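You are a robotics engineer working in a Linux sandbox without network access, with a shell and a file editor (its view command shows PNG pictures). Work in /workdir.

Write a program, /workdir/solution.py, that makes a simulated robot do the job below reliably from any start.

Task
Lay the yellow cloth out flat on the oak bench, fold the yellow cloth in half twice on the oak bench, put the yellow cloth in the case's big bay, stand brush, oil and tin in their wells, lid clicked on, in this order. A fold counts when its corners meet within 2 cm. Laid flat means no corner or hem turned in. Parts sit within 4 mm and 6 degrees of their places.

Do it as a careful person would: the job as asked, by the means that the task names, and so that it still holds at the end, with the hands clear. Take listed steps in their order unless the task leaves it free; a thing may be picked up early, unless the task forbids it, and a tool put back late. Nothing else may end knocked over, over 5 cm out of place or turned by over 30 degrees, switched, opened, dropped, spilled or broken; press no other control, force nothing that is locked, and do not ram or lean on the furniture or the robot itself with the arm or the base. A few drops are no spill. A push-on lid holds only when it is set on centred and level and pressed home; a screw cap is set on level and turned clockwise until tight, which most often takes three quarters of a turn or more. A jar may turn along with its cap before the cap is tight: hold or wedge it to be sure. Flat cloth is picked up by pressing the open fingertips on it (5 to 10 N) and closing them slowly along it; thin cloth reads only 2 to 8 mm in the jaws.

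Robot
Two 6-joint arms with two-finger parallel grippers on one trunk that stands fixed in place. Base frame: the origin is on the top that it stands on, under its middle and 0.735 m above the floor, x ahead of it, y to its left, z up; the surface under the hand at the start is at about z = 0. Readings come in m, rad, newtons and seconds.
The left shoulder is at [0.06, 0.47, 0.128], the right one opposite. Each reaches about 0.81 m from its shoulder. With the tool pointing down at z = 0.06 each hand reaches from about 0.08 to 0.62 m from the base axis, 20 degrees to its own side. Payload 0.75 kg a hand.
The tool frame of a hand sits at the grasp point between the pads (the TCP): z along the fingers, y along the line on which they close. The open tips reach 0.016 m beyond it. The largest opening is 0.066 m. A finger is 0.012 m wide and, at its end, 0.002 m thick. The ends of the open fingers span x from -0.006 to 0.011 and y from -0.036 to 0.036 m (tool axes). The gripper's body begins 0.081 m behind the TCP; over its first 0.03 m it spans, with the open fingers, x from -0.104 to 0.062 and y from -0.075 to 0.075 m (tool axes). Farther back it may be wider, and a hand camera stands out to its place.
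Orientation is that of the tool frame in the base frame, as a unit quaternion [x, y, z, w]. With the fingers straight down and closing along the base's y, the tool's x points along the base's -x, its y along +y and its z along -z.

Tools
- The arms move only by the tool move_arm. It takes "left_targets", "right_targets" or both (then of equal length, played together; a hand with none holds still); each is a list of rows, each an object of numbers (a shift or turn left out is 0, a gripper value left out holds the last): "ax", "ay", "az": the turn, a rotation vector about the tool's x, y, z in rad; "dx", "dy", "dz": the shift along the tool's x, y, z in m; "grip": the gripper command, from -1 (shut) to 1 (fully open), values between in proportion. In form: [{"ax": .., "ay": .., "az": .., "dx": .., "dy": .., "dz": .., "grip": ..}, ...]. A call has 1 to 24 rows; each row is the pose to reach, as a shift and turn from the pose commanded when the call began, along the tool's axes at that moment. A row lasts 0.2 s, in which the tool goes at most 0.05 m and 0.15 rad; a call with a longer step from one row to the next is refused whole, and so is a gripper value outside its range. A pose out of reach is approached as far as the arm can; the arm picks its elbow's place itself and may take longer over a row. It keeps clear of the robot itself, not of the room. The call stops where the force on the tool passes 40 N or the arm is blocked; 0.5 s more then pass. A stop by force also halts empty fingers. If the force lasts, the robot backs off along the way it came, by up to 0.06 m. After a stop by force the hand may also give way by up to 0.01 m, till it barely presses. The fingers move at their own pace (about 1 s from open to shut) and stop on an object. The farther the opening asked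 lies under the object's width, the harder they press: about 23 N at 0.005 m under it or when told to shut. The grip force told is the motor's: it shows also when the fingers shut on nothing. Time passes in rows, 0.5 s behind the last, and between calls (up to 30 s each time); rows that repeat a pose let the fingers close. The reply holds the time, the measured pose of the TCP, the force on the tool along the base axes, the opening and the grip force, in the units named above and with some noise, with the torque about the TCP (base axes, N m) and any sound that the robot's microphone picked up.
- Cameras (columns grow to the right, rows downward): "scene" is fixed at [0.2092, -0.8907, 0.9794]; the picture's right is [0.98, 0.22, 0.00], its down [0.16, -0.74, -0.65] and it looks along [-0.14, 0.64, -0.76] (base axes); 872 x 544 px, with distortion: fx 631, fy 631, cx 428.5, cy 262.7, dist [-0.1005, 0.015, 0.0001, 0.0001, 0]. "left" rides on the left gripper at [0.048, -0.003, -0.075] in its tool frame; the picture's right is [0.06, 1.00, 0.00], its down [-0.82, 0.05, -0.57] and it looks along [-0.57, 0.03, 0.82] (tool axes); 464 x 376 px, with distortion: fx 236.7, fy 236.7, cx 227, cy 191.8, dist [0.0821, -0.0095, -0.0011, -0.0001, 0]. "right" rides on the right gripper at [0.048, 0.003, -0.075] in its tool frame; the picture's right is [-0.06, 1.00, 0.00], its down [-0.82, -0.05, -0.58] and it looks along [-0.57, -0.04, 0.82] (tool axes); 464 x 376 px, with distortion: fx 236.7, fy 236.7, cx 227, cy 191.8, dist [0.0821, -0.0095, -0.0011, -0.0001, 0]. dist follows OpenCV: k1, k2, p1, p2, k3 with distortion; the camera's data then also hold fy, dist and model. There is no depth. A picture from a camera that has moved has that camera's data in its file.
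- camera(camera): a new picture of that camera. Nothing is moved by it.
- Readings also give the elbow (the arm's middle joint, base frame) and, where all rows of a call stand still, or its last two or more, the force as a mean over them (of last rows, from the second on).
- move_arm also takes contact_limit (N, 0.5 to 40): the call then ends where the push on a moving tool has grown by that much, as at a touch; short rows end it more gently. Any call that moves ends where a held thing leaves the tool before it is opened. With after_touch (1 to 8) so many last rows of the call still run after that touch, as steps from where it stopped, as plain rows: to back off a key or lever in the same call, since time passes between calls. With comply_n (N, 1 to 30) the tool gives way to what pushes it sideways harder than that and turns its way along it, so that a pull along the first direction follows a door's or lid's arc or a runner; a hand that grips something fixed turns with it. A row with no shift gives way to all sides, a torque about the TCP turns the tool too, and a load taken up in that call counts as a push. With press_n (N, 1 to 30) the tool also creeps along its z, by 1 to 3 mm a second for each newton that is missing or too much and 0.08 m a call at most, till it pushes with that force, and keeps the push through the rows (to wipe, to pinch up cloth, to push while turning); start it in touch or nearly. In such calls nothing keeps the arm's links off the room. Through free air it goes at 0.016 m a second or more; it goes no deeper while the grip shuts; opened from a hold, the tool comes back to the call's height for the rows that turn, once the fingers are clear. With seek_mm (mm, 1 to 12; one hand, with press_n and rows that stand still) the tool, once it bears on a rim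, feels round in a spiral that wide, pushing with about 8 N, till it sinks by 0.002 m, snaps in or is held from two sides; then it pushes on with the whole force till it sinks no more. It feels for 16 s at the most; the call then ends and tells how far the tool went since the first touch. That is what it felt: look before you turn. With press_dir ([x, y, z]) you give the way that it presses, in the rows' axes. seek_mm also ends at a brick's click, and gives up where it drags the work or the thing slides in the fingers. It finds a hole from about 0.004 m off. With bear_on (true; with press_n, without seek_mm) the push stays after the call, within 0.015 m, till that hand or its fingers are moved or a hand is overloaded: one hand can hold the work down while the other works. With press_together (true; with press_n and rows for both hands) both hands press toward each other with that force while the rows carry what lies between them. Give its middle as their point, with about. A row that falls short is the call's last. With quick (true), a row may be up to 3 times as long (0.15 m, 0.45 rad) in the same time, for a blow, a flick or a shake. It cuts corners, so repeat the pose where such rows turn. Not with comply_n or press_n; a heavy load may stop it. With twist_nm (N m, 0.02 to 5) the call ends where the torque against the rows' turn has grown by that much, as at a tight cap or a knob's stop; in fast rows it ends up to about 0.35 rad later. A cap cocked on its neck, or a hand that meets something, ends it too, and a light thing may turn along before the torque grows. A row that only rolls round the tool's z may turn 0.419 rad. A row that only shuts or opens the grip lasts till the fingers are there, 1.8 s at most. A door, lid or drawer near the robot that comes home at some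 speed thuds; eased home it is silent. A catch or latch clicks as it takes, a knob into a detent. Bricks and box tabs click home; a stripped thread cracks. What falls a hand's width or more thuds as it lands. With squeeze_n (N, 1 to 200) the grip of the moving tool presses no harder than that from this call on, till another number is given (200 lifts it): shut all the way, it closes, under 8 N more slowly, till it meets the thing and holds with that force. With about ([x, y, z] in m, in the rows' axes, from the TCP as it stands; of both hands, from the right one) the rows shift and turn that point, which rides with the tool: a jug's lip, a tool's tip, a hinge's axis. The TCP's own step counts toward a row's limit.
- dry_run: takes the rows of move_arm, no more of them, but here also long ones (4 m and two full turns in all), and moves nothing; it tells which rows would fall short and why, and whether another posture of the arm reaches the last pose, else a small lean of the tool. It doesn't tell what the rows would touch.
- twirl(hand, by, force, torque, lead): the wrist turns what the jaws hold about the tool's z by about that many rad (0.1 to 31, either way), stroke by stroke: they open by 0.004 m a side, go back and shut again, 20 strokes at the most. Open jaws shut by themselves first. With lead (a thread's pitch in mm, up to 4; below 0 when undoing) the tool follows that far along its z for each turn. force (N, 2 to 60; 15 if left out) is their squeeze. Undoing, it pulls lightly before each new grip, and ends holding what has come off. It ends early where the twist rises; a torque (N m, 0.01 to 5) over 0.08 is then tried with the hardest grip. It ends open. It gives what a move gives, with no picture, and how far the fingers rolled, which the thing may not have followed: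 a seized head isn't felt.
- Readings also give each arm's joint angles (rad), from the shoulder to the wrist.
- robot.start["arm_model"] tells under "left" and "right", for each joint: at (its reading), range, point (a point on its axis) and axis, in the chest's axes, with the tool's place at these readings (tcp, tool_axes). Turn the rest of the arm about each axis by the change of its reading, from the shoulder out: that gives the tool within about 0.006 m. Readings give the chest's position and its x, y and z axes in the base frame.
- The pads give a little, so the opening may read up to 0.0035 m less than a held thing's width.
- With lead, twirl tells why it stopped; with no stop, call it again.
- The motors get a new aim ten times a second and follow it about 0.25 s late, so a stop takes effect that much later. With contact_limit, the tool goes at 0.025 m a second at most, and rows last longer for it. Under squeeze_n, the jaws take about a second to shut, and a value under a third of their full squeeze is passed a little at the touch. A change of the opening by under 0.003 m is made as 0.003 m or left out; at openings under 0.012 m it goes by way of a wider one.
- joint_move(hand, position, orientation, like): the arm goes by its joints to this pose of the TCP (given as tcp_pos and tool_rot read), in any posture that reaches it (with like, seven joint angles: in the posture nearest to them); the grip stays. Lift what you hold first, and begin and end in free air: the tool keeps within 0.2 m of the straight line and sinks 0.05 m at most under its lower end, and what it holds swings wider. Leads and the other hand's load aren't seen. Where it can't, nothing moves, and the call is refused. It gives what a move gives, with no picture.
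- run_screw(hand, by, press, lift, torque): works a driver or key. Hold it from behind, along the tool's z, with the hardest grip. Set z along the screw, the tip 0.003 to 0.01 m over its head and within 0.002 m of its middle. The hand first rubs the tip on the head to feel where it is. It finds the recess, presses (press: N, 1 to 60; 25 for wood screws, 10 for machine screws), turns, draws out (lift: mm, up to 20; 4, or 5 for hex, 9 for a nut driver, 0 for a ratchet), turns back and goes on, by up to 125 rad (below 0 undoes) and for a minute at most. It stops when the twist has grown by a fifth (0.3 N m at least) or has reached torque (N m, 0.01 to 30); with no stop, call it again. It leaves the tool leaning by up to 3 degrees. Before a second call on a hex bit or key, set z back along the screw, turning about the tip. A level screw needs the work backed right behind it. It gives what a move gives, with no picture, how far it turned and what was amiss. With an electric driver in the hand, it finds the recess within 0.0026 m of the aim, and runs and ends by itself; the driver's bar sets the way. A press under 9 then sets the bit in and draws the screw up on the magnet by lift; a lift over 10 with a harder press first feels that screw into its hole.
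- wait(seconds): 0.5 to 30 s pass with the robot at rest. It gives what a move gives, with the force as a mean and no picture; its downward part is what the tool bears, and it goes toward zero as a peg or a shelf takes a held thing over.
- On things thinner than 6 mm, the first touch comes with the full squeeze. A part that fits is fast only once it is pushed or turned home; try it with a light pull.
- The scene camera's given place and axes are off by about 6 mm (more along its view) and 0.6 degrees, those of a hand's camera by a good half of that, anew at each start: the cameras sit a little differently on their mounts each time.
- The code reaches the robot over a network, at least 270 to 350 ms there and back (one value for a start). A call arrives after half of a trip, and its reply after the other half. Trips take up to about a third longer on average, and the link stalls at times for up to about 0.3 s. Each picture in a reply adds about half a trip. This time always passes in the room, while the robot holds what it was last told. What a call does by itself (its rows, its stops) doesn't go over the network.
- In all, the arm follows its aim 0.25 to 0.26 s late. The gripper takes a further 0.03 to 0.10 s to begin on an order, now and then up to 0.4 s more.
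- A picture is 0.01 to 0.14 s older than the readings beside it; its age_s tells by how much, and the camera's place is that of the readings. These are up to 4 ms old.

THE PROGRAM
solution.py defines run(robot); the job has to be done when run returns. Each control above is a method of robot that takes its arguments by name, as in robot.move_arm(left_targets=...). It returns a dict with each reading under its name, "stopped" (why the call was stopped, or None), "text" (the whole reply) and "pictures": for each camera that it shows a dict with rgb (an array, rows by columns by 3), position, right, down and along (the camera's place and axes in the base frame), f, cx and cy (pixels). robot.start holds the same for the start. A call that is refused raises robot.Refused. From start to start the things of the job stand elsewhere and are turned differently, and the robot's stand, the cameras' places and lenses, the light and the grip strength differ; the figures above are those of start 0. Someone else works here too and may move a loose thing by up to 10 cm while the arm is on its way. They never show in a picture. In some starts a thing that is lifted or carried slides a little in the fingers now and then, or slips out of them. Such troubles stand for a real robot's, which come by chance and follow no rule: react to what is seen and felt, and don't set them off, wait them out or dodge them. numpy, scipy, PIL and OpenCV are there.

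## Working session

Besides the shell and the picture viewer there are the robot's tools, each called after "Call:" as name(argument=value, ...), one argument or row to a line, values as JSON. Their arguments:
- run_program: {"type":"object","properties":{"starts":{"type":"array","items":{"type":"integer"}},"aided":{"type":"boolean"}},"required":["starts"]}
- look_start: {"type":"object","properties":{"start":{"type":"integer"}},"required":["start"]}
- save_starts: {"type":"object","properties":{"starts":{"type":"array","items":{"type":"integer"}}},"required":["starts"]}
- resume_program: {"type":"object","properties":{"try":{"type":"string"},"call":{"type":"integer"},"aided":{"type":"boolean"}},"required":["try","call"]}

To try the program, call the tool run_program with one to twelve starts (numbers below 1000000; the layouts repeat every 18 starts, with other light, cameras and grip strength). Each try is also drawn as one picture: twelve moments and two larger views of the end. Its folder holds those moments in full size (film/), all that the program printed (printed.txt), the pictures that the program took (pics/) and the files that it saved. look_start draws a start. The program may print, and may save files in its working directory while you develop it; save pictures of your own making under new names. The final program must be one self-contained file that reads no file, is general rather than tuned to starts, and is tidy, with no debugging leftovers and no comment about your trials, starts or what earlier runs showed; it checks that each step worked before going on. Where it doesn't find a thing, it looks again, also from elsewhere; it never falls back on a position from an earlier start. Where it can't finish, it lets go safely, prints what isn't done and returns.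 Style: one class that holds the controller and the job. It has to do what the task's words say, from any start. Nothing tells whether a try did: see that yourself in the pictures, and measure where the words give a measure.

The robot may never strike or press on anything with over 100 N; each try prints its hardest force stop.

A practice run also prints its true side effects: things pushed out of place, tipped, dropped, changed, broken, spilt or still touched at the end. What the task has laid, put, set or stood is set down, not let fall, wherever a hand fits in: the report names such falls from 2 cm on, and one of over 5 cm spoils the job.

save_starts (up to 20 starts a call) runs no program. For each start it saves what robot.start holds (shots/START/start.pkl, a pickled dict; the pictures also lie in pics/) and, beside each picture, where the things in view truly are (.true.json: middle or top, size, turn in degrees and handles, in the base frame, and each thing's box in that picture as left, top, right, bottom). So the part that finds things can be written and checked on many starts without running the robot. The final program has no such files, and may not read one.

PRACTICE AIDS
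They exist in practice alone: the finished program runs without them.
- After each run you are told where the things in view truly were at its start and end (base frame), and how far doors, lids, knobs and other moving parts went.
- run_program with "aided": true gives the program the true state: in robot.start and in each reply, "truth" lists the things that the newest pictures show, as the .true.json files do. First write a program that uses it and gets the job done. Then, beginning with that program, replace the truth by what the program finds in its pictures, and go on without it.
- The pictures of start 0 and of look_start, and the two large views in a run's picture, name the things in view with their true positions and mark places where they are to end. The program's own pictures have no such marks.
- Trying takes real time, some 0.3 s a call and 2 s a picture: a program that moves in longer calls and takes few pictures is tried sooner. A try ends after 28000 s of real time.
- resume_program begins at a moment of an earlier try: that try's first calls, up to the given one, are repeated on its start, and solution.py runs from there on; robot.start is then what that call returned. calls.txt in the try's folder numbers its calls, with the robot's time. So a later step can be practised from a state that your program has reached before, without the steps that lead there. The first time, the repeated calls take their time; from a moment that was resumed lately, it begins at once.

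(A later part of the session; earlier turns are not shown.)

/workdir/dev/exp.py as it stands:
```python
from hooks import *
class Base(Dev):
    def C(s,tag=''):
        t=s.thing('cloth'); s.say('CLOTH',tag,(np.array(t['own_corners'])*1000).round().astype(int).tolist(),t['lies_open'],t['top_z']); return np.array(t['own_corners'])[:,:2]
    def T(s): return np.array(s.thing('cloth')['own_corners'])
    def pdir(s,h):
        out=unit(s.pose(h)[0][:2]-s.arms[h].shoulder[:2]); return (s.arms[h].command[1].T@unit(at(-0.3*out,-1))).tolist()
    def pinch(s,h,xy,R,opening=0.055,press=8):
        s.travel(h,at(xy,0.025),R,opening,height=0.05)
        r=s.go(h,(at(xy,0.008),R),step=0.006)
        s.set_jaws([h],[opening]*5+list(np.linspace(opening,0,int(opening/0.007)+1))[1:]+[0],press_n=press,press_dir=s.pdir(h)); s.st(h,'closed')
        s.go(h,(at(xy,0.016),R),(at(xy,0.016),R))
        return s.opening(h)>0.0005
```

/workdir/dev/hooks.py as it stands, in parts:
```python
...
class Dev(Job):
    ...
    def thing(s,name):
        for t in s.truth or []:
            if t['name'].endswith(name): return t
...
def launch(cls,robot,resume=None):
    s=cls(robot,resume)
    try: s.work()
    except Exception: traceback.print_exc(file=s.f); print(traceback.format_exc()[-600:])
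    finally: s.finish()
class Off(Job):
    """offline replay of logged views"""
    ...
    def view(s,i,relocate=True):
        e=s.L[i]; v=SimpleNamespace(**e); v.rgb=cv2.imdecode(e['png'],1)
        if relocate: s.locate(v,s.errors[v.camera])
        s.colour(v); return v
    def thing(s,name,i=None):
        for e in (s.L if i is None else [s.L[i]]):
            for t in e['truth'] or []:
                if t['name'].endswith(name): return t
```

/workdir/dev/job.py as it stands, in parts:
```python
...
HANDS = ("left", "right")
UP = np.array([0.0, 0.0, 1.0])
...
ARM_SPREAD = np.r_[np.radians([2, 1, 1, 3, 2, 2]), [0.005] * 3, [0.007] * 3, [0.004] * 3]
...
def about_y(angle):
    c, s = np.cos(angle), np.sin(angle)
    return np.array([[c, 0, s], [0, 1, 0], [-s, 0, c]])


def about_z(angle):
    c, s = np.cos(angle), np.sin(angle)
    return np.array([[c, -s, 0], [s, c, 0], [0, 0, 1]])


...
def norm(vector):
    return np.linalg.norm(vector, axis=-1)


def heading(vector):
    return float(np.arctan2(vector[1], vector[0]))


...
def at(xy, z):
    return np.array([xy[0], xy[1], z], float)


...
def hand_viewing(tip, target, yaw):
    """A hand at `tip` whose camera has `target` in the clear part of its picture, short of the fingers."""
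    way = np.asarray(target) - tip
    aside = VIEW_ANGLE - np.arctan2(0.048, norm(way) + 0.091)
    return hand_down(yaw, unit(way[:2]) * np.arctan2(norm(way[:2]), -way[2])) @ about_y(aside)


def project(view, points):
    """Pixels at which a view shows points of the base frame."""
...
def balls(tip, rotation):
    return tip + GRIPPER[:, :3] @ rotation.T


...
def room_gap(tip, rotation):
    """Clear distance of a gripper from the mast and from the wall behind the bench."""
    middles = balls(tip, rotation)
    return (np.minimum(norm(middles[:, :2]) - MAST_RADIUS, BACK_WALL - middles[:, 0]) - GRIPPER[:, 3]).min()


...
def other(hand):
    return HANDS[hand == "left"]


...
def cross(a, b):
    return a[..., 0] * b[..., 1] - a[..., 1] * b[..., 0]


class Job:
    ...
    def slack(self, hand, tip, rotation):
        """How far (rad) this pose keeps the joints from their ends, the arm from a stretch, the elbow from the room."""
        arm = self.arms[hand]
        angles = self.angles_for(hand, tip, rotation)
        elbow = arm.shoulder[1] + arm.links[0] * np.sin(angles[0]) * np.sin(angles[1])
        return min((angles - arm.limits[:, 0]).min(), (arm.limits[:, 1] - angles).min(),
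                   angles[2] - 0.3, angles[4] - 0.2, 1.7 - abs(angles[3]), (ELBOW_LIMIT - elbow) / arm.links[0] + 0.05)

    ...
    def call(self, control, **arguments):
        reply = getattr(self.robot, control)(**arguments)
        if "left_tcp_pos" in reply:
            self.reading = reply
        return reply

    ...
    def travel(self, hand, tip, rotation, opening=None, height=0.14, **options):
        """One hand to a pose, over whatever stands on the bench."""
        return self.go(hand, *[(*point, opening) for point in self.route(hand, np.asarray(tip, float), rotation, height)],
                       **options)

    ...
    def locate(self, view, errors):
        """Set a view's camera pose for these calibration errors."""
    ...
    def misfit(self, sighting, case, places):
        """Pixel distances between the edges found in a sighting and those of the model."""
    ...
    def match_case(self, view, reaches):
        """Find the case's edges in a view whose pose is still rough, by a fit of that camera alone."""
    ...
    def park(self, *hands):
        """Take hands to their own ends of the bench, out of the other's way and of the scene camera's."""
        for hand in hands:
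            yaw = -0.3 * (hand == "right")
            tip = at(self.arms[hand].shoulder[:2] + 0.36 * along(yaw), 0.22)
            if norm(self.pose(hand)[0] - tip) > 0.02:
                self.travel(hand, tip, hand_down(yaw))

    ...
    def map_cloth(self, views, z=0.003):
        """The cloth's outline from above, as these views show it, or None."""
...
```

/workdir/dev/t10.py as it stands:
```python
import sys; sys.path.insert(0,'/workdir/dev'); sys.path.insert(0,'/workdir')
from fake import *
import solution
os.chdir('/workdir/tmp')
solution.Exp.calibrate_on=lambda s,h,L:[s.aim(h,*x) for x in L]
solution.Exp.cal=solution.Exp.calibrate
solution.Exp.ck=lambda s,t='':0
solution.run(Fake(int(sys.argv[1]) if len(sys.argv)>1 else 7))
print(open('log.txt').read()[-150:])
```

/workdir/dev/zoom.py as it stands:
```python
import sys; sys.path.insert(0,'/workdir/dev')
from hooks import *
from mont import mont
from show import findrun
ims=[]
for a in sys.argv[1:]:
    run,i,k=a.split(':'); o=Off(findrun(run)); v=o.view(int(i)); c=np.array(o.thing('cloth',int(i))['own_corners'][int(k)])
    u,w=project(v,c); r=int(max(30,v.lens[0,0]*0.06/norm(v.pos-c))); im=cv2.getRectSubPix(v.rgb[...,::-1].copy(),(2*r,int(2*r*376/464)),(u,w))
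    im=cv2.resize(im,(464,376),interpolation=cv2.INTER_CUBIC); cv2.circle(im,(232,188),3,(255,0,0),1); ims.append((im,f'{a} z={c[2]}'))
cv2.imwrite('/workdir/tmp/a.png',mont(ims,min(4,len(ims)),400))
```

Call:
resume_program(
  try="014_start14",
  call=89,
  aided=true,
)

```text
start 14: the program ran to its end; ended at 334 s after 63 calls; force stops 0; side effects: none; picture: runs/029_start14/film.png
truly, at the start (base frame, m): yellow cloth middle [0.25, 0.006, 0.016], its own corners [[0.222, 0.043, 0.001], [0.184, -0.024, 0.001], [0.31, -0.057, 0.001], [0.319, 0.133, 0.002]], 30% lying open; oak bench top [0.225, 0.035, 0.0], turned -90.0 degrees; case's big bay top [0.287, -0.29, 0.005], turned -90.0 degrees; small wax tin middle [0.15, 0.326, 0.013], turned -158.0 degrees; small oil bottle middle [0.229, 0.303, 0.04], turned -89.0 degrees; round polish brush middle [0.45, 0.31, 0.032], turned 25.0 degrees; small wax tin lid middle [0.22, 0.422, 0.006], turned -60.0 degrees; small carton of corners middle [0.59, -0.481, 0.025], turned -86.0 degrees; small carton of zip pulls middle [0.59, -0.403, 0.029], turned -90.0 degrees; small carton of sliders middle [0.59, -0.325, 0.033], turned -93.0 degrees; care case middle [0.24, -0.29, 0.016], turned -90.0 degrees; small carton of toggles middle [0.59, 0.331, 0.025], turned -85.0 degrees; small carton of clasps middle [0.59, 0.409, 0.029], turned -93.0 degrees
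truly, at the end (base frame, m): yellow cloth middle [0.253, -0.207, 0.02], its own corners [[0.191, -0.062, 0.001], [0.259, -0.173, 0.003], [0.273, -0.329, 0.006], [0.305, -0.218, 0.031]], 33% lying open; oak bench top [0.225, 0.035, 0.0], turned -90.0 degrees; case's big bay top [0.287, -0.29, 0.005], turned -90.0 degrees; small wax tin middle [0.15, 0.326, 0.013], turned -158.0 degrees; small oil bottle middle [0.253, 0.347, 0.015], turned -17.0 degrees; round polish brush middle [0.45, 0.31, 0.032], turned 25.0 degrees; small wax tin lid middle [0.22, 0.422, 0.006], turned -60.0 degrees; care case middle [0.24, -0.29, 0.016], turned -90.0 degrees; small carton of strap ends middle [0.59, 0.487, 0.033], turned -91.0 degrees; small carton of clasps middle [0.59, 0.409, 0.029], turned -93.0 degrees; small carton of key rings middle [0.59, 0.565, 0.025], turned -86.0 degrees; small carton of toggles middle [0.59, 0.331, 0.025], turned -85.0 degrees; small carton of sliders middle [0.59, -0.325, 0.033], turned -93.0 degrees; small carton of zip pulls middle [0.59, -0.403, 0.029], turned -90.0 degrees; small carton of corners middle [0.59, -0.481, 0.025], turned -86.0 degrees
```

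```bash
cd /workdir; for r in 028_start2 029_start14; do grep -E "CLOTH|pinch|!|GAPS|corners \[|area" runs/$r/log.txt | grep -v "stops so far" | cut -d']' -f2- | cut -c1-170; done; grep -c pic runs/029_start14/log.txt; python3 dev/show.py 028_start2,029_start14 all 6 300
```

```text
 CLOTH  [[176, -134, 1], [477, -119, 7], [484, 185, 5], [178, 166, 9]] 0.97 0.009
 pinch left [0.476  0.1774] yaw -0.81 tilt 0.0 True 0.0015 corner dist [407. 279.  17. 276.]
 pinch right [ 0.4694 -0.111 ] yaw 0.76 tilt 0.0 True 0.0022 corner dist [273.  10. 263. 381.]
 CLOTH hang [[400, -89, 51], [419, -69, 347], [417, 201, 357], [382, 209, 63]] 0.16 0.359
 CLOTH half [[347, -89, 2], [136, -66, 121], [135, 200, 135], [304, 199, 1]] 0.65 0.135
 corners [ 0.3504 -0.001   0.3541 -0.0907]
 CLOTH down [[407, -93, 3], [336, -165, 42], [330, 93, 32], [262, 169, 7]] 0.51 0.043
 CLOTH fold1 [[406, -93, 3], [342, -170, 15], [359, 119, 10], [262, 169, 7]] 0.53 0.028
 GAPS fold1 [(0, 1, 100), (2, 3, 109)]
 area 0.05068332045513573 (array([0.3858, 0.1697, 0.24  , 0.1996]), np.float64(0.03135925378367521), array([0.0506, 0.0215, 0.0197, 0.0068]))
 CLOTH  [[171, 160, 1], [194, -142, 2], [503, -116, 12], [470, 179, 7]] 0.96 0.012
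 pinch left [0.4631 0.1704] yaw -0.67 tilt 0.0 True 0.0016 corner dist [274. 386. 276.  12.]
 pinch right [ 0.4944 -0.1091] yaw 0.9 tilt 0.0 True 0.0016 corner dist [399. 277.  17. 251.]
 CLOTH hang [[389, 242, 68], [378, -57, 48], [415, -78, 354], [420, 197, 351]] 0.17 0.359
 CLOTH half [[294, 245, 1], [302, -59, 1], [133, -76, 137], [136, 196, 131]] 0.6 0.138
 corners [0.31   0.2425 0.3176 0.1314]
 CLOTH down [[335, 283, 1], [242, -7, 1], [305, 50, 28], [292, 323, 22]] 0.45 0.034
 CLOTH fold1 [[335, 284, 1], [240, -5, 1], [330, 44, 17], [305, 338, 9]] 0.48 0.035
 GAPS fold1 [(0, 3, 62), (1, 2, 103)]
 area 0.04600053170246041 (array([0.1522, 0.3158, 0.161 , 0.3576]), np.float64(0.03885778518155215), array([0.001 , 0.0512, 0.0049, 0.0386]))
 pinch left [0.258  0.0169] yaw -2.55 tilt 0.0 True 0.0019 corner dist [262.  24.  71. 304.]
    ! ['right hand out of reach, approached as far as the arm can: row 3 (row 3: the arm would meet the other arm; short by 0.01 m and 0.017 rad)']
 pinch right [0.1748 0.0335] yaw -0.98 tilt 0.45 False 0.0416 corner dist [420. 216. 200. 473.]
    ! ['left hand out of reach, approached as far as the arm can: row 3 (row 3: the arm would meet the other arm; short by 0.006 m and 0.0 rad)']
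 CLOTH fold2 [[336, 282, 1], [251, -12, 1], [329, 38, 13], [304, 336, 9]] 0.49 0.035
 GAPS fold2 [(0, 3, 63), (1, 2, 93)]
    ! ['right hand out of reach, approached as far as the arm can: row 1 (row 1: the arm would meet the other arm; short by 0.025 m and 0.035 rad)']
    ! ['left hand out of reach, approached as far as the arm can: row 1 (row 1: the arm would meet the other arm; short by 0.031 m and 0.07 rad)']
 area 0.04549814862406012 (array([0.145 , 0.3161, 0.1573, 0.3414]), np.float64(0.04189427619508379), array([0.0028, 0.0405, 0.0028, 0.0331]))
 pinch right [0.3158 0.142 ] yaw 1.24 tilt 0.45 True 0.003 corner dist [137. 162.  94. 186.]
 CLOTH hang [[192, -59, 1], [261, -173, 3], [159, -344, 165], [296, -203, 79]] 0.32 0.224
 GAPS hang [(0, 1, 133), (1, 3, 88)]
 CLOTH bay [[191, -62, 1], [259, -173, 3], [273, -329, 6], [305, -218, 31]] 0.33 0.063
 GAPS bay [(0, 1, 130), (1, 3, 70), (2, 3, 118)]
13
```

View /workdir/tmp/a.png

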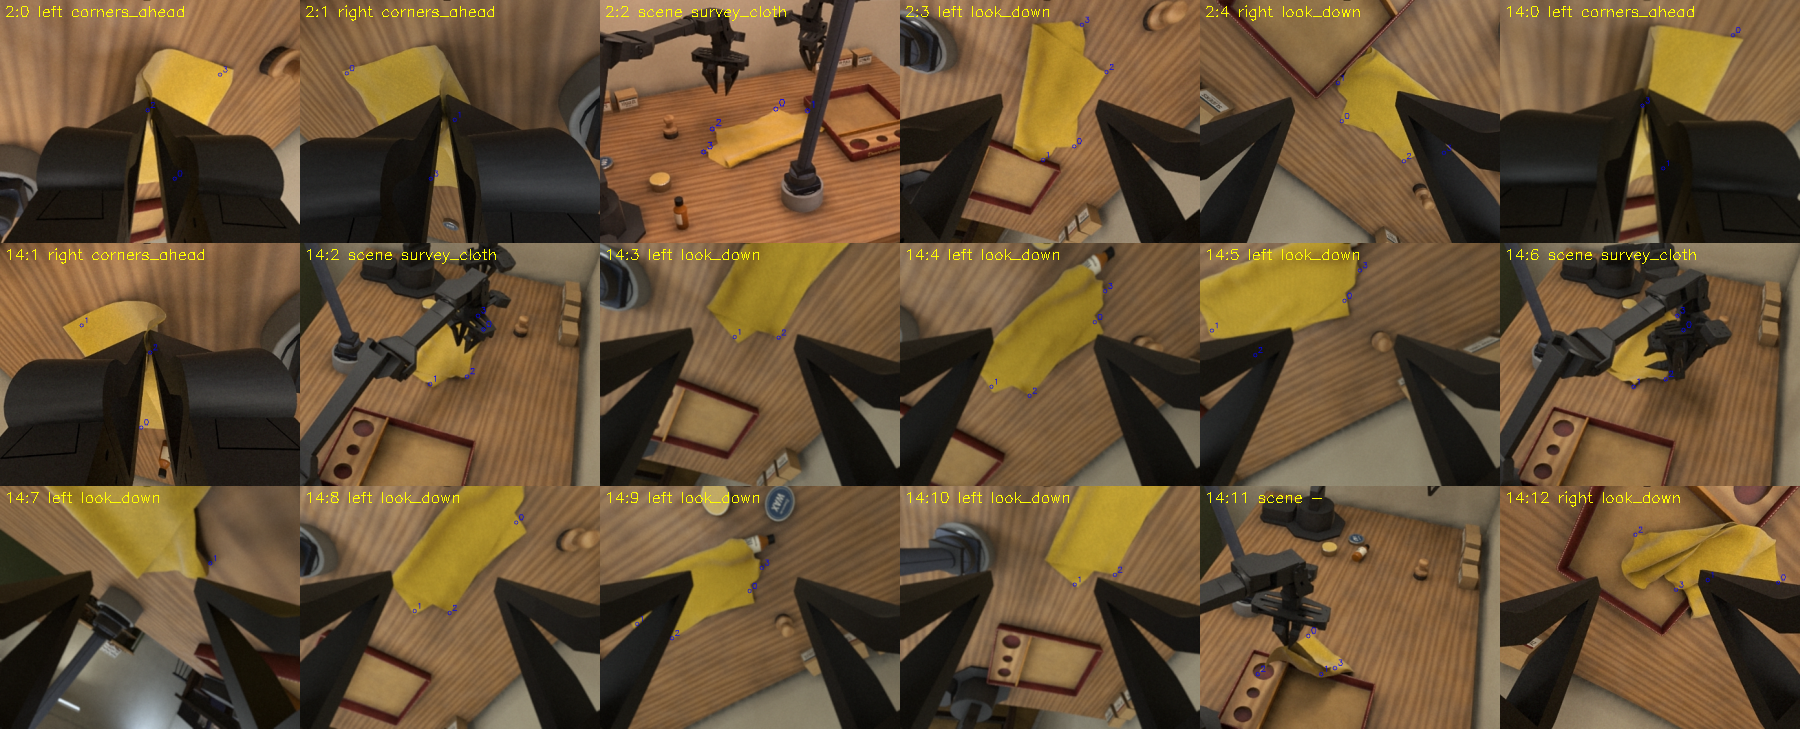

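```bash
cd /workdir; cat > tmp/r.py <<'E'
import sys; sys.path.insert(0,'/workdir/dev')
from hooks import *
for run in ('028_start2','029_start14'):
    o=Off(run)
    for i,side in ((0,1),(1,-1)):
        v=o.view(i); T=np.array(o.thing('cloth',i)['own_corners']); cl=o.map_cloth([v],0.002); ol=cl.outline[cl.outline[:,0]>.24]; p=ol[(ol@[1,side]).argmax()]
        t=T[norm(T[:,:2]-p).argmin()]; print(run,v.camera,p,t,'err',((p-t[:2])*1e3).round(),'px',project(v,at(p,.002)).round(),project(v,t).round(),'angles',v.angles.round(2),'cam',v.pos)
    print({k:(e*1e3).round(0) for k,e in o.errors.items()})
E
python3 tmp/r.py; grep -E "pic [01] " runs/029_start14/log.txt;  python3 dev/zoom.py 028_start2:0:3 028_start2:1:0 029_start14:0:0 029_start14:1:1
```

```text
028_start2 left [0.3193 0.2092] [0.304 0.199 0.001] err [15. 10.] px [358. 109.] [340. 116.] angles [-1.52 -0.    1.96  0.35  1.17 -0.28] cam [0.1006 0.2419 0.2049]
028_start2 right [ 0.3541 -0.0907] [ 0.347 -0.089  0.002] err [ 7. -2.] px [ 67. 113.] [ 73. 113.] angles [ 1.5   0.38  1.49 -0.23  1.3   0.31] cam [ 0.1016 -0.1204  0.1981]
{'left': array([ 12.,   5.,  -4., -28.,  15.,  -4.,   1.,   3.,   5.,   2.,   8.,  -2.,  -0.,   0.,  -3.]), 'right': array([ 24.,  -7.,  -1., -77., -22., -41.,  -1.,  -2.,  -2.,  -3.,  -1.,  -4.,  -0.,   1.,   1.]), 'scene': array([ -9.,   4., -10.,  -1.,  -4.,   4.])}
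029_start14 left [0.31   0.2425] [0.294 0.245 0.001] err [16. -3.] px [372.  62.] [361.  54.] angles [-1.51 -0.03  1.96  0.32  1.2  -0.32] cam [0.1023 0.2398 0.206 ]
029_start14 right [ 0.3382 -0.0634] [ 0.302 -0.059  0.001] err [36. -4.] px [ 99. 129.] [127. 127.] angles [ 1.53  0.37  1.5  -0.3   1.25  0.23] cam [ 0.1006 -0.1183  0.2065]
{'left': array([-2.,  6., -7., -2.,  2., 39.,  0.,  0.,  1., -2., -1.,  0., -3.,  1., -0.]), 'right': array([ -4.,  -7.,  -3., -10.,  21.,  44.,   0.,  -2.,  -1.,   2.,   5.,   5.,  -3.,  -1.,  -5.]), 'scene': array([ 0.,  3., -1., -1.,  5.,  4.])}
[104 t=228 rt=97]   pic 0 left corners_ahead ([[0.294, 0.245, 0.001], [0.302, -0.059, 0.001], [0.133, -0.076, 0.137], [0.136, 0.196, 0.131]], 0.6)
[105 t=228 rt=99]   pic 1 right corners_ahead ([[0.294, 0.245, 0.001], [0.302, -0.059, 0.001], [0.133, -0.076, 0.137], [0.136, 0.196, 0.131]], 0.6)
```

View /workdir/tmp/a.png

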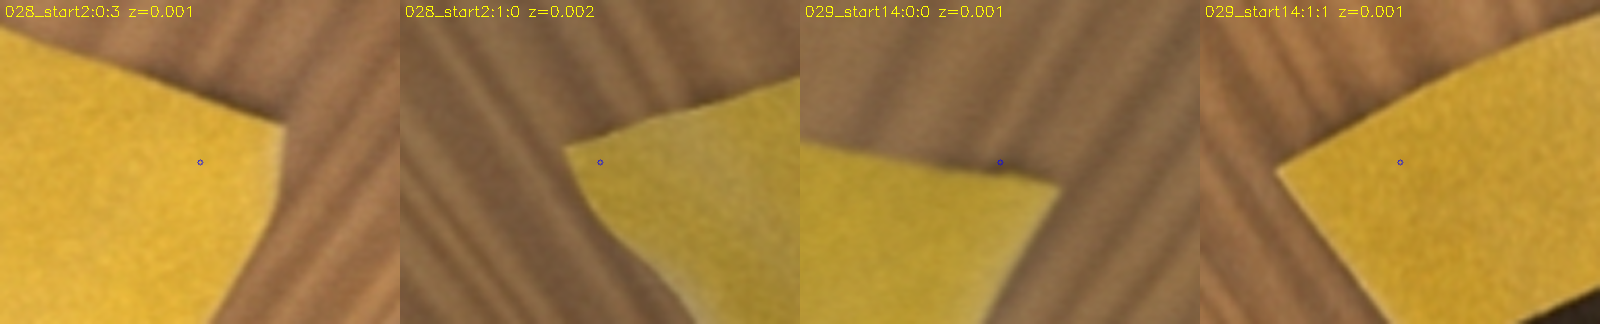

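```bash
cd /workdir; cat > solution.py <<'E'
import sys; sys.path.insert(0,'/workdir/dev')
from exp2 import *
class Exp(G):
    def work(s):
        s.cal(); rng=np.random.default_rng(1)
        for h in ('right','left'):
            s.park(other(h)); n=0; sh=s.arms[h].shoulder
            L=[]
            while len(L)<36:
                tip=np.array([rng.uniform(.08,.45),rng.uniform(-.42,-.08) if h=='right' else rng.uniform(-.17,.1),rng.uniform(.1,.24)])
                tg=np.array([rng.uniform(.12,.36),rng.uniform(-.36,-.2),0]); wa=heading(tip[:2]-sh[:2]); yaw=wa+rng.uniform(-2.4,2.4)
                R=hand_viewing(tip,tg,yaw)
                if s.slack(h,tip,R)>0.1 and room_gap(tip,R)>0.03 and -R[2,2]>0.55 and (balls(tip,R)[:,2]-GRIPPER[:,3]).min()>0.08: L.append((yaw-wa,tip,R))
            for _,tip,R in sorted(L,key=lambda e:e[0]):
                s.travel(h,tip,R,OPEN,height=0.1); s.call('wait',seconds=0.5); s.pic(h,'id'); s.views[-1]['reading']={k:v for k,v in s.reading.items() if k.startswith(h)}
def run(robot): launch(Exp,robot)
E
python3 dev/t10.py
```

```text
223 rt=2]   pic 72 left id ([[0.174, 0.025, 0.001], [0.156, -0.068, 0.001], [0.34, -0.016, 0.001], [0.203, 0.177, 0.001]], 0.37)
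[238 t=223 rt=2] END
```

Call:
run_program(
  starts=[2,14,7],
  aided=true,
)

```text
start 2: the program ran to its end; ended at 316 s after 223 calls; force stops 0; side effects: none; picture: runs/030_start2/film.png
truly, at the start (base frame, m): yellow cloth middle [0.191, 0.071, 0.016], its own corners [[0.175, 0.096, 0.001], [0.123, 0.018, 0.001], [0.254, -0.007, 0.001], [0.268, 0.199, 0.002]], 30% lying open; case's big bay top [0.287, -0.29, 0.005], turned -90.0 degrees; small wax tin middle [0.169, 0.306, 0.013], turned -39.0 degrees; small oil bottle middle [0.013, 0.286, 0.04], turned 151.0 degrees; round polish brush middle [0.383, 0.238, 0.032], turned 80.0 degrees; small wax tin lid middle [0.306, 0.433, 0.006], turned -13.0 degrees; small carton of corners middle [0.59, -0.481, 0.025], turned -86.0 degrees; small carton of zip pulls middle [0.59, -0.403, 0.029], turned -90.0 degrees; small carton of sliders middle [0.59, -0.325, 0.033], turned -93.0 degrees; small carton of clasps middle [0.59, 0.409, 0.029], turned -93.0 degrees; small carton of toggles middle [0.59, 0.331, 0.025], turned -85.0 degrees; small carton of strap ends middle [0.59, 0.487, 0.033], turned -91.0 degrees; care case middle [0.24, -0.29, 0.016], turned -90.0 degrees; small carton of key rings middle [0.59, 0.565, 0.025], turned -86.0 degrees
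truly, at the end (base frame, m): yellow cloth middle [0.191, 0.071, 0.016], its own corners [[0.175, 0.096, 0.001], [0.123, 0.018, 0.001], [0.254, -0.007, 0.001], [0.268, 0.199, 0.002]], 30% lying open; oak bench top [0.225, 0.035, 0.0], turned -90.0 degrees; case's big bay top [0.287, -0.29, 0.005], turned -90.0 degrees; small wax tin middle [0.169, 0.306, 0.013], turned -39.0 degrees; small oil bottle middle [0.013, 0.286, 0.04], turned 151.0 degrees; round polish brush middle [0.383, 0.238, 0.032], turned 80.0 degrees; small wax tin lid middle [0.306, 0.433, 0.006], turned -13.0 degrees; small carton of corners middle [0.59, -0.481, 0.025], turned -86.0 degrees; small carton of zip pulls middle [0.59, -0.403, 0.029], turned -90.0 degrees; care case middle [0.24, -0.29, 0.016], turned -90.0 degrees; small carton of sliders middle [0.59, -0.325, 0.033], turned -93.0 degrees

start 14: the program ran to its end; ended at 320 s after 223 calls; force stops 0; side effects: none; picture: runs/030_start14/film.png
truly, at the start (base frame, m): yellow cloth middle [0.25, 0.006, 0.016], its own corners [[0.222, 0.043, 0.001], [0.184, -0.024, 0.001], [0.31, -0.057, 0.001], [0.319, 0.133, 0.002]], 30% lying open; oak bench top [0.225, 0.035, 0.0], turned -90.0 degrees; case's big bay top [0.287, -0.29, 0.005], turned -90.0 degrees; small wax tin middle [0.15, 0.326, 0.013], turned -158.0 degrees; small oil bottle middle [0.229, 0.303, 0.04], turned -89.0 degrees; round polish brush middle [0.45, 0.31, 0.032], turned 25.0 degrees; small wax tin lid middle [0.22, 0.422, 0.006], turned -60.0 degrees; small carton of corners middle [0.59, -0.481, 0.025], turned -86.0 degrees; small carton of zip pulls middle [0.59, -0.403, 0.029], turned -90.0 degrees; small carton of sliders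 middle [0.59, -0.325, 0.033], turned -93.0 degrees; care case middle [0.24, -0.29, 0.016], turned -90.0 degrees; small carton of toggles middle [0.59, 0.331, 0.025], turned -85.0 degrees; small carton of clasps middle [0.59, 0.409, 0.029], turned -93.0 degrees
truly, at the end (base frame, m): yellow cloth middle [0.25, 0.006, 0.016], its own corners [[0.222, 0.043, 0.001], [0.184, -0.024, 0.001], [0.31, -0.057, 0.001], [0.319, 0.133, 0.002]], 30% lying open; oak bench top [0.225, 0.035, 0.0], turned -90.0 degrees; case's big bay top [0.287, -0.29, 0.005], turned -90.0 degrees; small wax tin middle [0.15, 0.326, 0.013], turned -158.0 degrees; small oil bottle middle [0.229, 0.303, 0.04], turned -89.0 degrees; round polish brush middle [0.45, 0.31, 0.032], turned 25.0 degrees; small wax tin lid middle [0.22, 0.422, 0.006], turned -60.0 degrees; small carton of corners middle [0.59, -0.481, 0.025], turned -86.0 degrees; small carton of zip pulls middle [0.59, -0.403, 0.029], turned -90.0 degrees; small carton of sliders middle [0.59, -0.325, 0.033], turned -93.0 degrees; care case middle [0.24, -0.29, 0.016], turned -90.0 degrees

start 7: the program ran to its end; ended at 318 s after 223 calls; force stops 0; side effects: none; picture: runs/030_start7/film.png
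truly, at the start (base frame, m): yellow cloth middle [0.212, 0.015, 0.014], its own corners [[0.174, 0.025, 0.001], [0.156, -0.068, 0.001], [0.34, -0.016, 0.001], [0.203, 0.177, 0.001]], 37% lying open; oak bench top [0.225, 0.035, 0.0], turned -90.0 degrees; case's big bay top [0.287, -0.29, 0.005], turned -90.0 degrees; small wax tin middle [0.245, 0.31, 0.013], turned -106.0 degrees; small oil bottle middle [0.242, 0.413, 0.04], turned 41.0 degrees; round polish brush middle [0.06, 0.328, 0.032], turned -37.0 degrees; small wax tin lid middle [0.359, 0.243, 0.006], turned 74.0 degrees; small carton of corners middle [0.59, -0.481, 0.025], turned -86.0 degrees; small carton of zip pulls middle [0.59, -0.403, 0.029], turned -90.0 degrees; small carton of sliders middle [0.59, -0.325, 0.033], turned -93.0 degrees; care case middle [0.24, -0.29, 0.016], turned -90.0 degrees; small carton of toggles middle [0.59, 0.331, 0.025], turned -85.0 degrees
truly, at the end (base frame, m): yellow cloth middle [0.212, 0.015, 0.014], its own corners [[0.174, 0.025, 0.001], [0.156, -0.068, 0.001], [0.34, -0.016, 0.001], [0.203, 0.177, 0.001]], 37% lying open; oak bench top [0.225, 0.035, 0.0], turned -90.0 degrees; case's big bay top [0.287, -0.29, 0.005], turned -90.0 degrees; small wax tin middle [0.245, 0.31, 0.013], turned -106.0 degrees; small oil bottle middle [0.242, 0.413, 0.04], turned 41.0 degrees; round polish brush middle [0.06, 0.328, 0.032], turned -37.0 degrees; small wax tin lid middle [0.359, 0.243, 0.006], turned 74.0 degrees; small carton of corners middle [0.59, -0.481, 0.025], turned -86.0 degrees; small carton of zip pulls middle [0.59, -0.403, 0.029], turned -90.0 degrees; small carton of sliders middle [0.59, -0.325, 0.033], turned -93.0 degrees; care case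 middle [0.24, -0.29, 0.016], turned -90.0 degrees
```

```bash
cd /workdir; cat > dev/t12.py <<'E'
import sys; sys.path.insert(0,'/workdir/dev')
from hooks import *
k=sys.argv[1]; o=Off('030_start'+k); o.case=np.array([.24,-.29,0.]); S=[]
for i,e in enumerate(o.L):
    if e['tag']!='id': continue
    v=o.view(i); m=o.match_case(v,(30,15,8,4,3))
    for a in ('rgb','light','redness','yellowness','case_red','robot','png','truth'): v.__dict__.pop(a,None)
    S.append(m)
print(k,[len(m.points) for m in S]); pickle.dump(S,open(f'tmp/S{k}.pkl','wb'))
E
(python3 dev/t12.py 2 & python3 dev/t12.py 14; wait; python3 dev/t12.py 7)
cat > dev/t13.py <<'E'
import sys; sys.path.insert(0,'/workdir/dev')
from hooks import *
import matplotlib
E
python3 dev/t13.py
```

```text
2 [159, 143, 201, 110, 123, 134, 152, 136, 121, 160, 104, 145, 66, 85, 56, 170, 125, 90, 130, 116, 165, 72, 131, 155, 112, 138, 152, 161, 129, 60, 136, 189, 169, 139, 183, 144, 172, 175, 206, 192, 206, 190, 141, 200, 185, 163, 178, 177, 160, 184, 198, 177, 204, 178, 138, 188, 174, 190, 171, 177, 188, 146, 98, 195, 192, 69, 123, 177, 219, 112, 150, 198]
14 [136, 138, 202, 105, 118, 110, 126, 113, 128, 116, 93, 134, 65, 80, 54, 166, 124, 85, 122, 112, 152, 68, 128, 143, 103, 129, 147, 156, 122, 93, 143, 181, 157, 136, 186, 144, 159, 169, 178, 189, 193, 186, 136, 187, 167, 166, 174, 207, 147, 190, 189, 165, 181, 162, 132, 178, 197, 145, 179, 167, 164, 181, 127, 83, 174, 182, 117, 167, 222, 105, 136, 193]
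7 [149, 133, 198, 111, 121, 114, 129, 117, 129, 129, 97, 146, 67, 82, 54, 169, 125, 87, 127, 115, 162, 72, 131, 148, 111, 133, 147, 165, 127, 82, 141, 189, 167, 139, 188, 146, 168, 166, 201, 187, 220, 195, 142, 195, 198, 162, 179, 219, 179, 205, 204, 176, 203, 179, 155, 184, 196, 170, 188, 174, 166, 186, 139, 88, 190, 187, 118, 179, 224, 110, 142, 196]Traceback (most recent call last):
  File "/workdir/dev/t13.py", line 3, in <module>
    import matplotlib
ModuleNotFoundError: No module named 'matplotlib'
```

```bash
cd /workdir; cat > dev/t13.py <<'E'
import sys; sys.path.insert(0,'/workdir/dev')
from hooks import *
def torques(o,h,a,cx=-0.01):
    waist=about_z(a[0]); up,fo=waist@about_y(a[1]),waist@about_y(a[1]+a[2]); r4=fo@about_z(a[3]); tool=r4@about_y(a[4])@about_z(a[5])
    g=-UP; rh=0.08*tool[:,2]+cx*tool[:,0]; L=o.arms[h].links
    t=lambda r,ax:np.cross(r,g)@ax
    return np.array([0,t(0.55*L[0]*up[:,2]+.35*L[1]*fo[:,2]+.2*rh,waist[:,1])*10*2.5,t(.7*L[1]*fo[:,2]+.4*rh,waist[:,1])*10*1.3,t(rh,fo[:,2])*6,t(rh,r4[:,1])*6,t(rh,tool[:,2])*6])
def fit(o,h,S,feat,show=''):
    F=[feat(m) for m in S]; n=F[0].shape[1]
    def res(x,rob=True):
        out=[]
        for m,f in zip(S,F):
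            e=x[:15].copy(); e[:6]+=f@x[15:]; o.locate(m.view,e); r=o.misfit(m,o.case,None)[::2]; out.append(r)
        if not rob: return out
        r=np.concatenate(out); return np.r_[np.sign(r)*np.sqrt(np.log1p((r/2)**2))*2,2*x[:15]/ARM_SPREAD,x[15:]/0.05]
    x=least_squares(res,np.r_[o.errors[h],np.zeros(n)],x_scale=0.01,max_nfev=12).x
    r=np.array([np.sqrt(np.mean(q**2)) for q in res(x,False)])
    print(f'  {show:12s} rms med {np.median(r):.2f} 90% {np.percentile(r,90):.2f} max {r.max():.1f}',(x[:6]*1e3).round(),(x[15:]*1e3).round()); return x,r
if __name__=='__main__':
  for k in sys.argv[1:]:
    o=Off('030_start'+k); o.case=np.array([.24,-.29,0.]); S0=pickle.load(open(f'tmp/S{k}.pkl','rb'))
    for h in HANDS:
        S=[m for m in S0 if m.view.camera==h and len(m.points)>100]; print(k,h,len(S),(o.errors[h][:6]*1e3).round())
        for m in S: m.t=torques(o,h,m.view.angles); m.a=m.view.angles
        fit(o,h,S,lambda m:np.zeros((6,0)),'offset')
        fit(o,h,S,lambda m:np.diag(m.t)[:,1:],'compliance')
        fit(o,h,S,lambda m:np.diag(np.tanh(m.t/0.03))[:,1:],'backlash')
        fit(o,h,S,lambda m:np.diag(m.a),'scale')
E
python3 dev/t13.py 2 > tmp/o1.txt & python3 dev/t13.py 14 > tmp/o2.txt; wait; cat tmp/o1.txt tmp/o2.txt
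```

```text
2 left 34 [ 12.   5.  -4. -28.  15.  -4.]
  offset       rms med 0.79 90% 1.60 max 1.9 [ 15.  -0.  -1. -28.  22.  -2.] []
  compliance   rms med 0.78 90% 1.59 max 1.9 [ 16.  12.   7. -30.  25.   0.] [-1. -5.  6. -1. 19.]
  backlash     rms med 0.79 90% 1.60 max 1.9 [ 14.  -0.  -0. -28.  22.  -2.] [-0. -1.  0. -0.  1.]
  scale        rms med 0.76 90% 1.65 max 1.9 [ 20.   4. -13. -29.  23.  -1.] [ 3.  2.  5. -2.  4.  0.]
2 right 30 [ 24.  -7.  -1. -77. -22. -41.]
  offset       rms med 0.75 90% 0.92 max 1.9 [ 26.  -4.   5. -79. -30. -42.] []
  compliance   rms med 0.69 90% 0.87 max 2.1 [ 27.  -0.  -7. -79. -29. -42.] [-0.  3. 16.  5.  1.]
  backlash     rms med 0.73 90% 0.91 max 1.9 [ 26.  -5.   0. -79. -29. -42.] [1. 4. 1. 0. 0.]
  scale        rms med 0.68 90% 0.86 max 1.8 [ 24.  -2.  -3. -79. -26. -42.] [ 2. -1.  2. -4. -0. -1.]
14 left 35 [-2.  6. -7. -2.  2. 39.]
  offset       rms med 0.70 90% 1.68 max 3.1 [ 2.  4. -0. -4. -4. 42.] []
  compliance   rms med 0.68 90% 1.51 max 3.1 [ 2.  8.  8. -6. -4. 43.] [-0. -3.  6.  2. 16.]
  backlash     rms med 0.70 90% 1.65 max 3.1 [ 2.  0. -0. -4. -4. 42.] [4. 0. 0. 1. 1.]
  scale        rms med 0.68 90% 1.54 max 3.1 [ 8.  2. -8. -5. -4. 42.] [ 4.  6.  5. -2.  3.  1.]
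14 right 29 [ -4.  -7.  -3. -10.  21.  44.]
  offset       rms med 0.74 90% 0.95 max 1.4 [  6.  -4.  -1. -13.  19.  53.] []
  compliance   rms med 0.67 90% 0.87 max 1.2 [  5.  -2. -19. -12.  20.  52.] [ 0.  6. 19. 15. 47.]
  backlash     rms med 0.70 90% 0.89 max 1.3 [  6.  -4.  -0. -13.  19.  53.] [ 0. -2.  1.  1.  0.]
  scale        rms med 0.70 90% 0.87 max 1.4 [  3.  -4. -12. -13.  28.  52.] [ 3.  1.  3. -2. -2. -1.]
```

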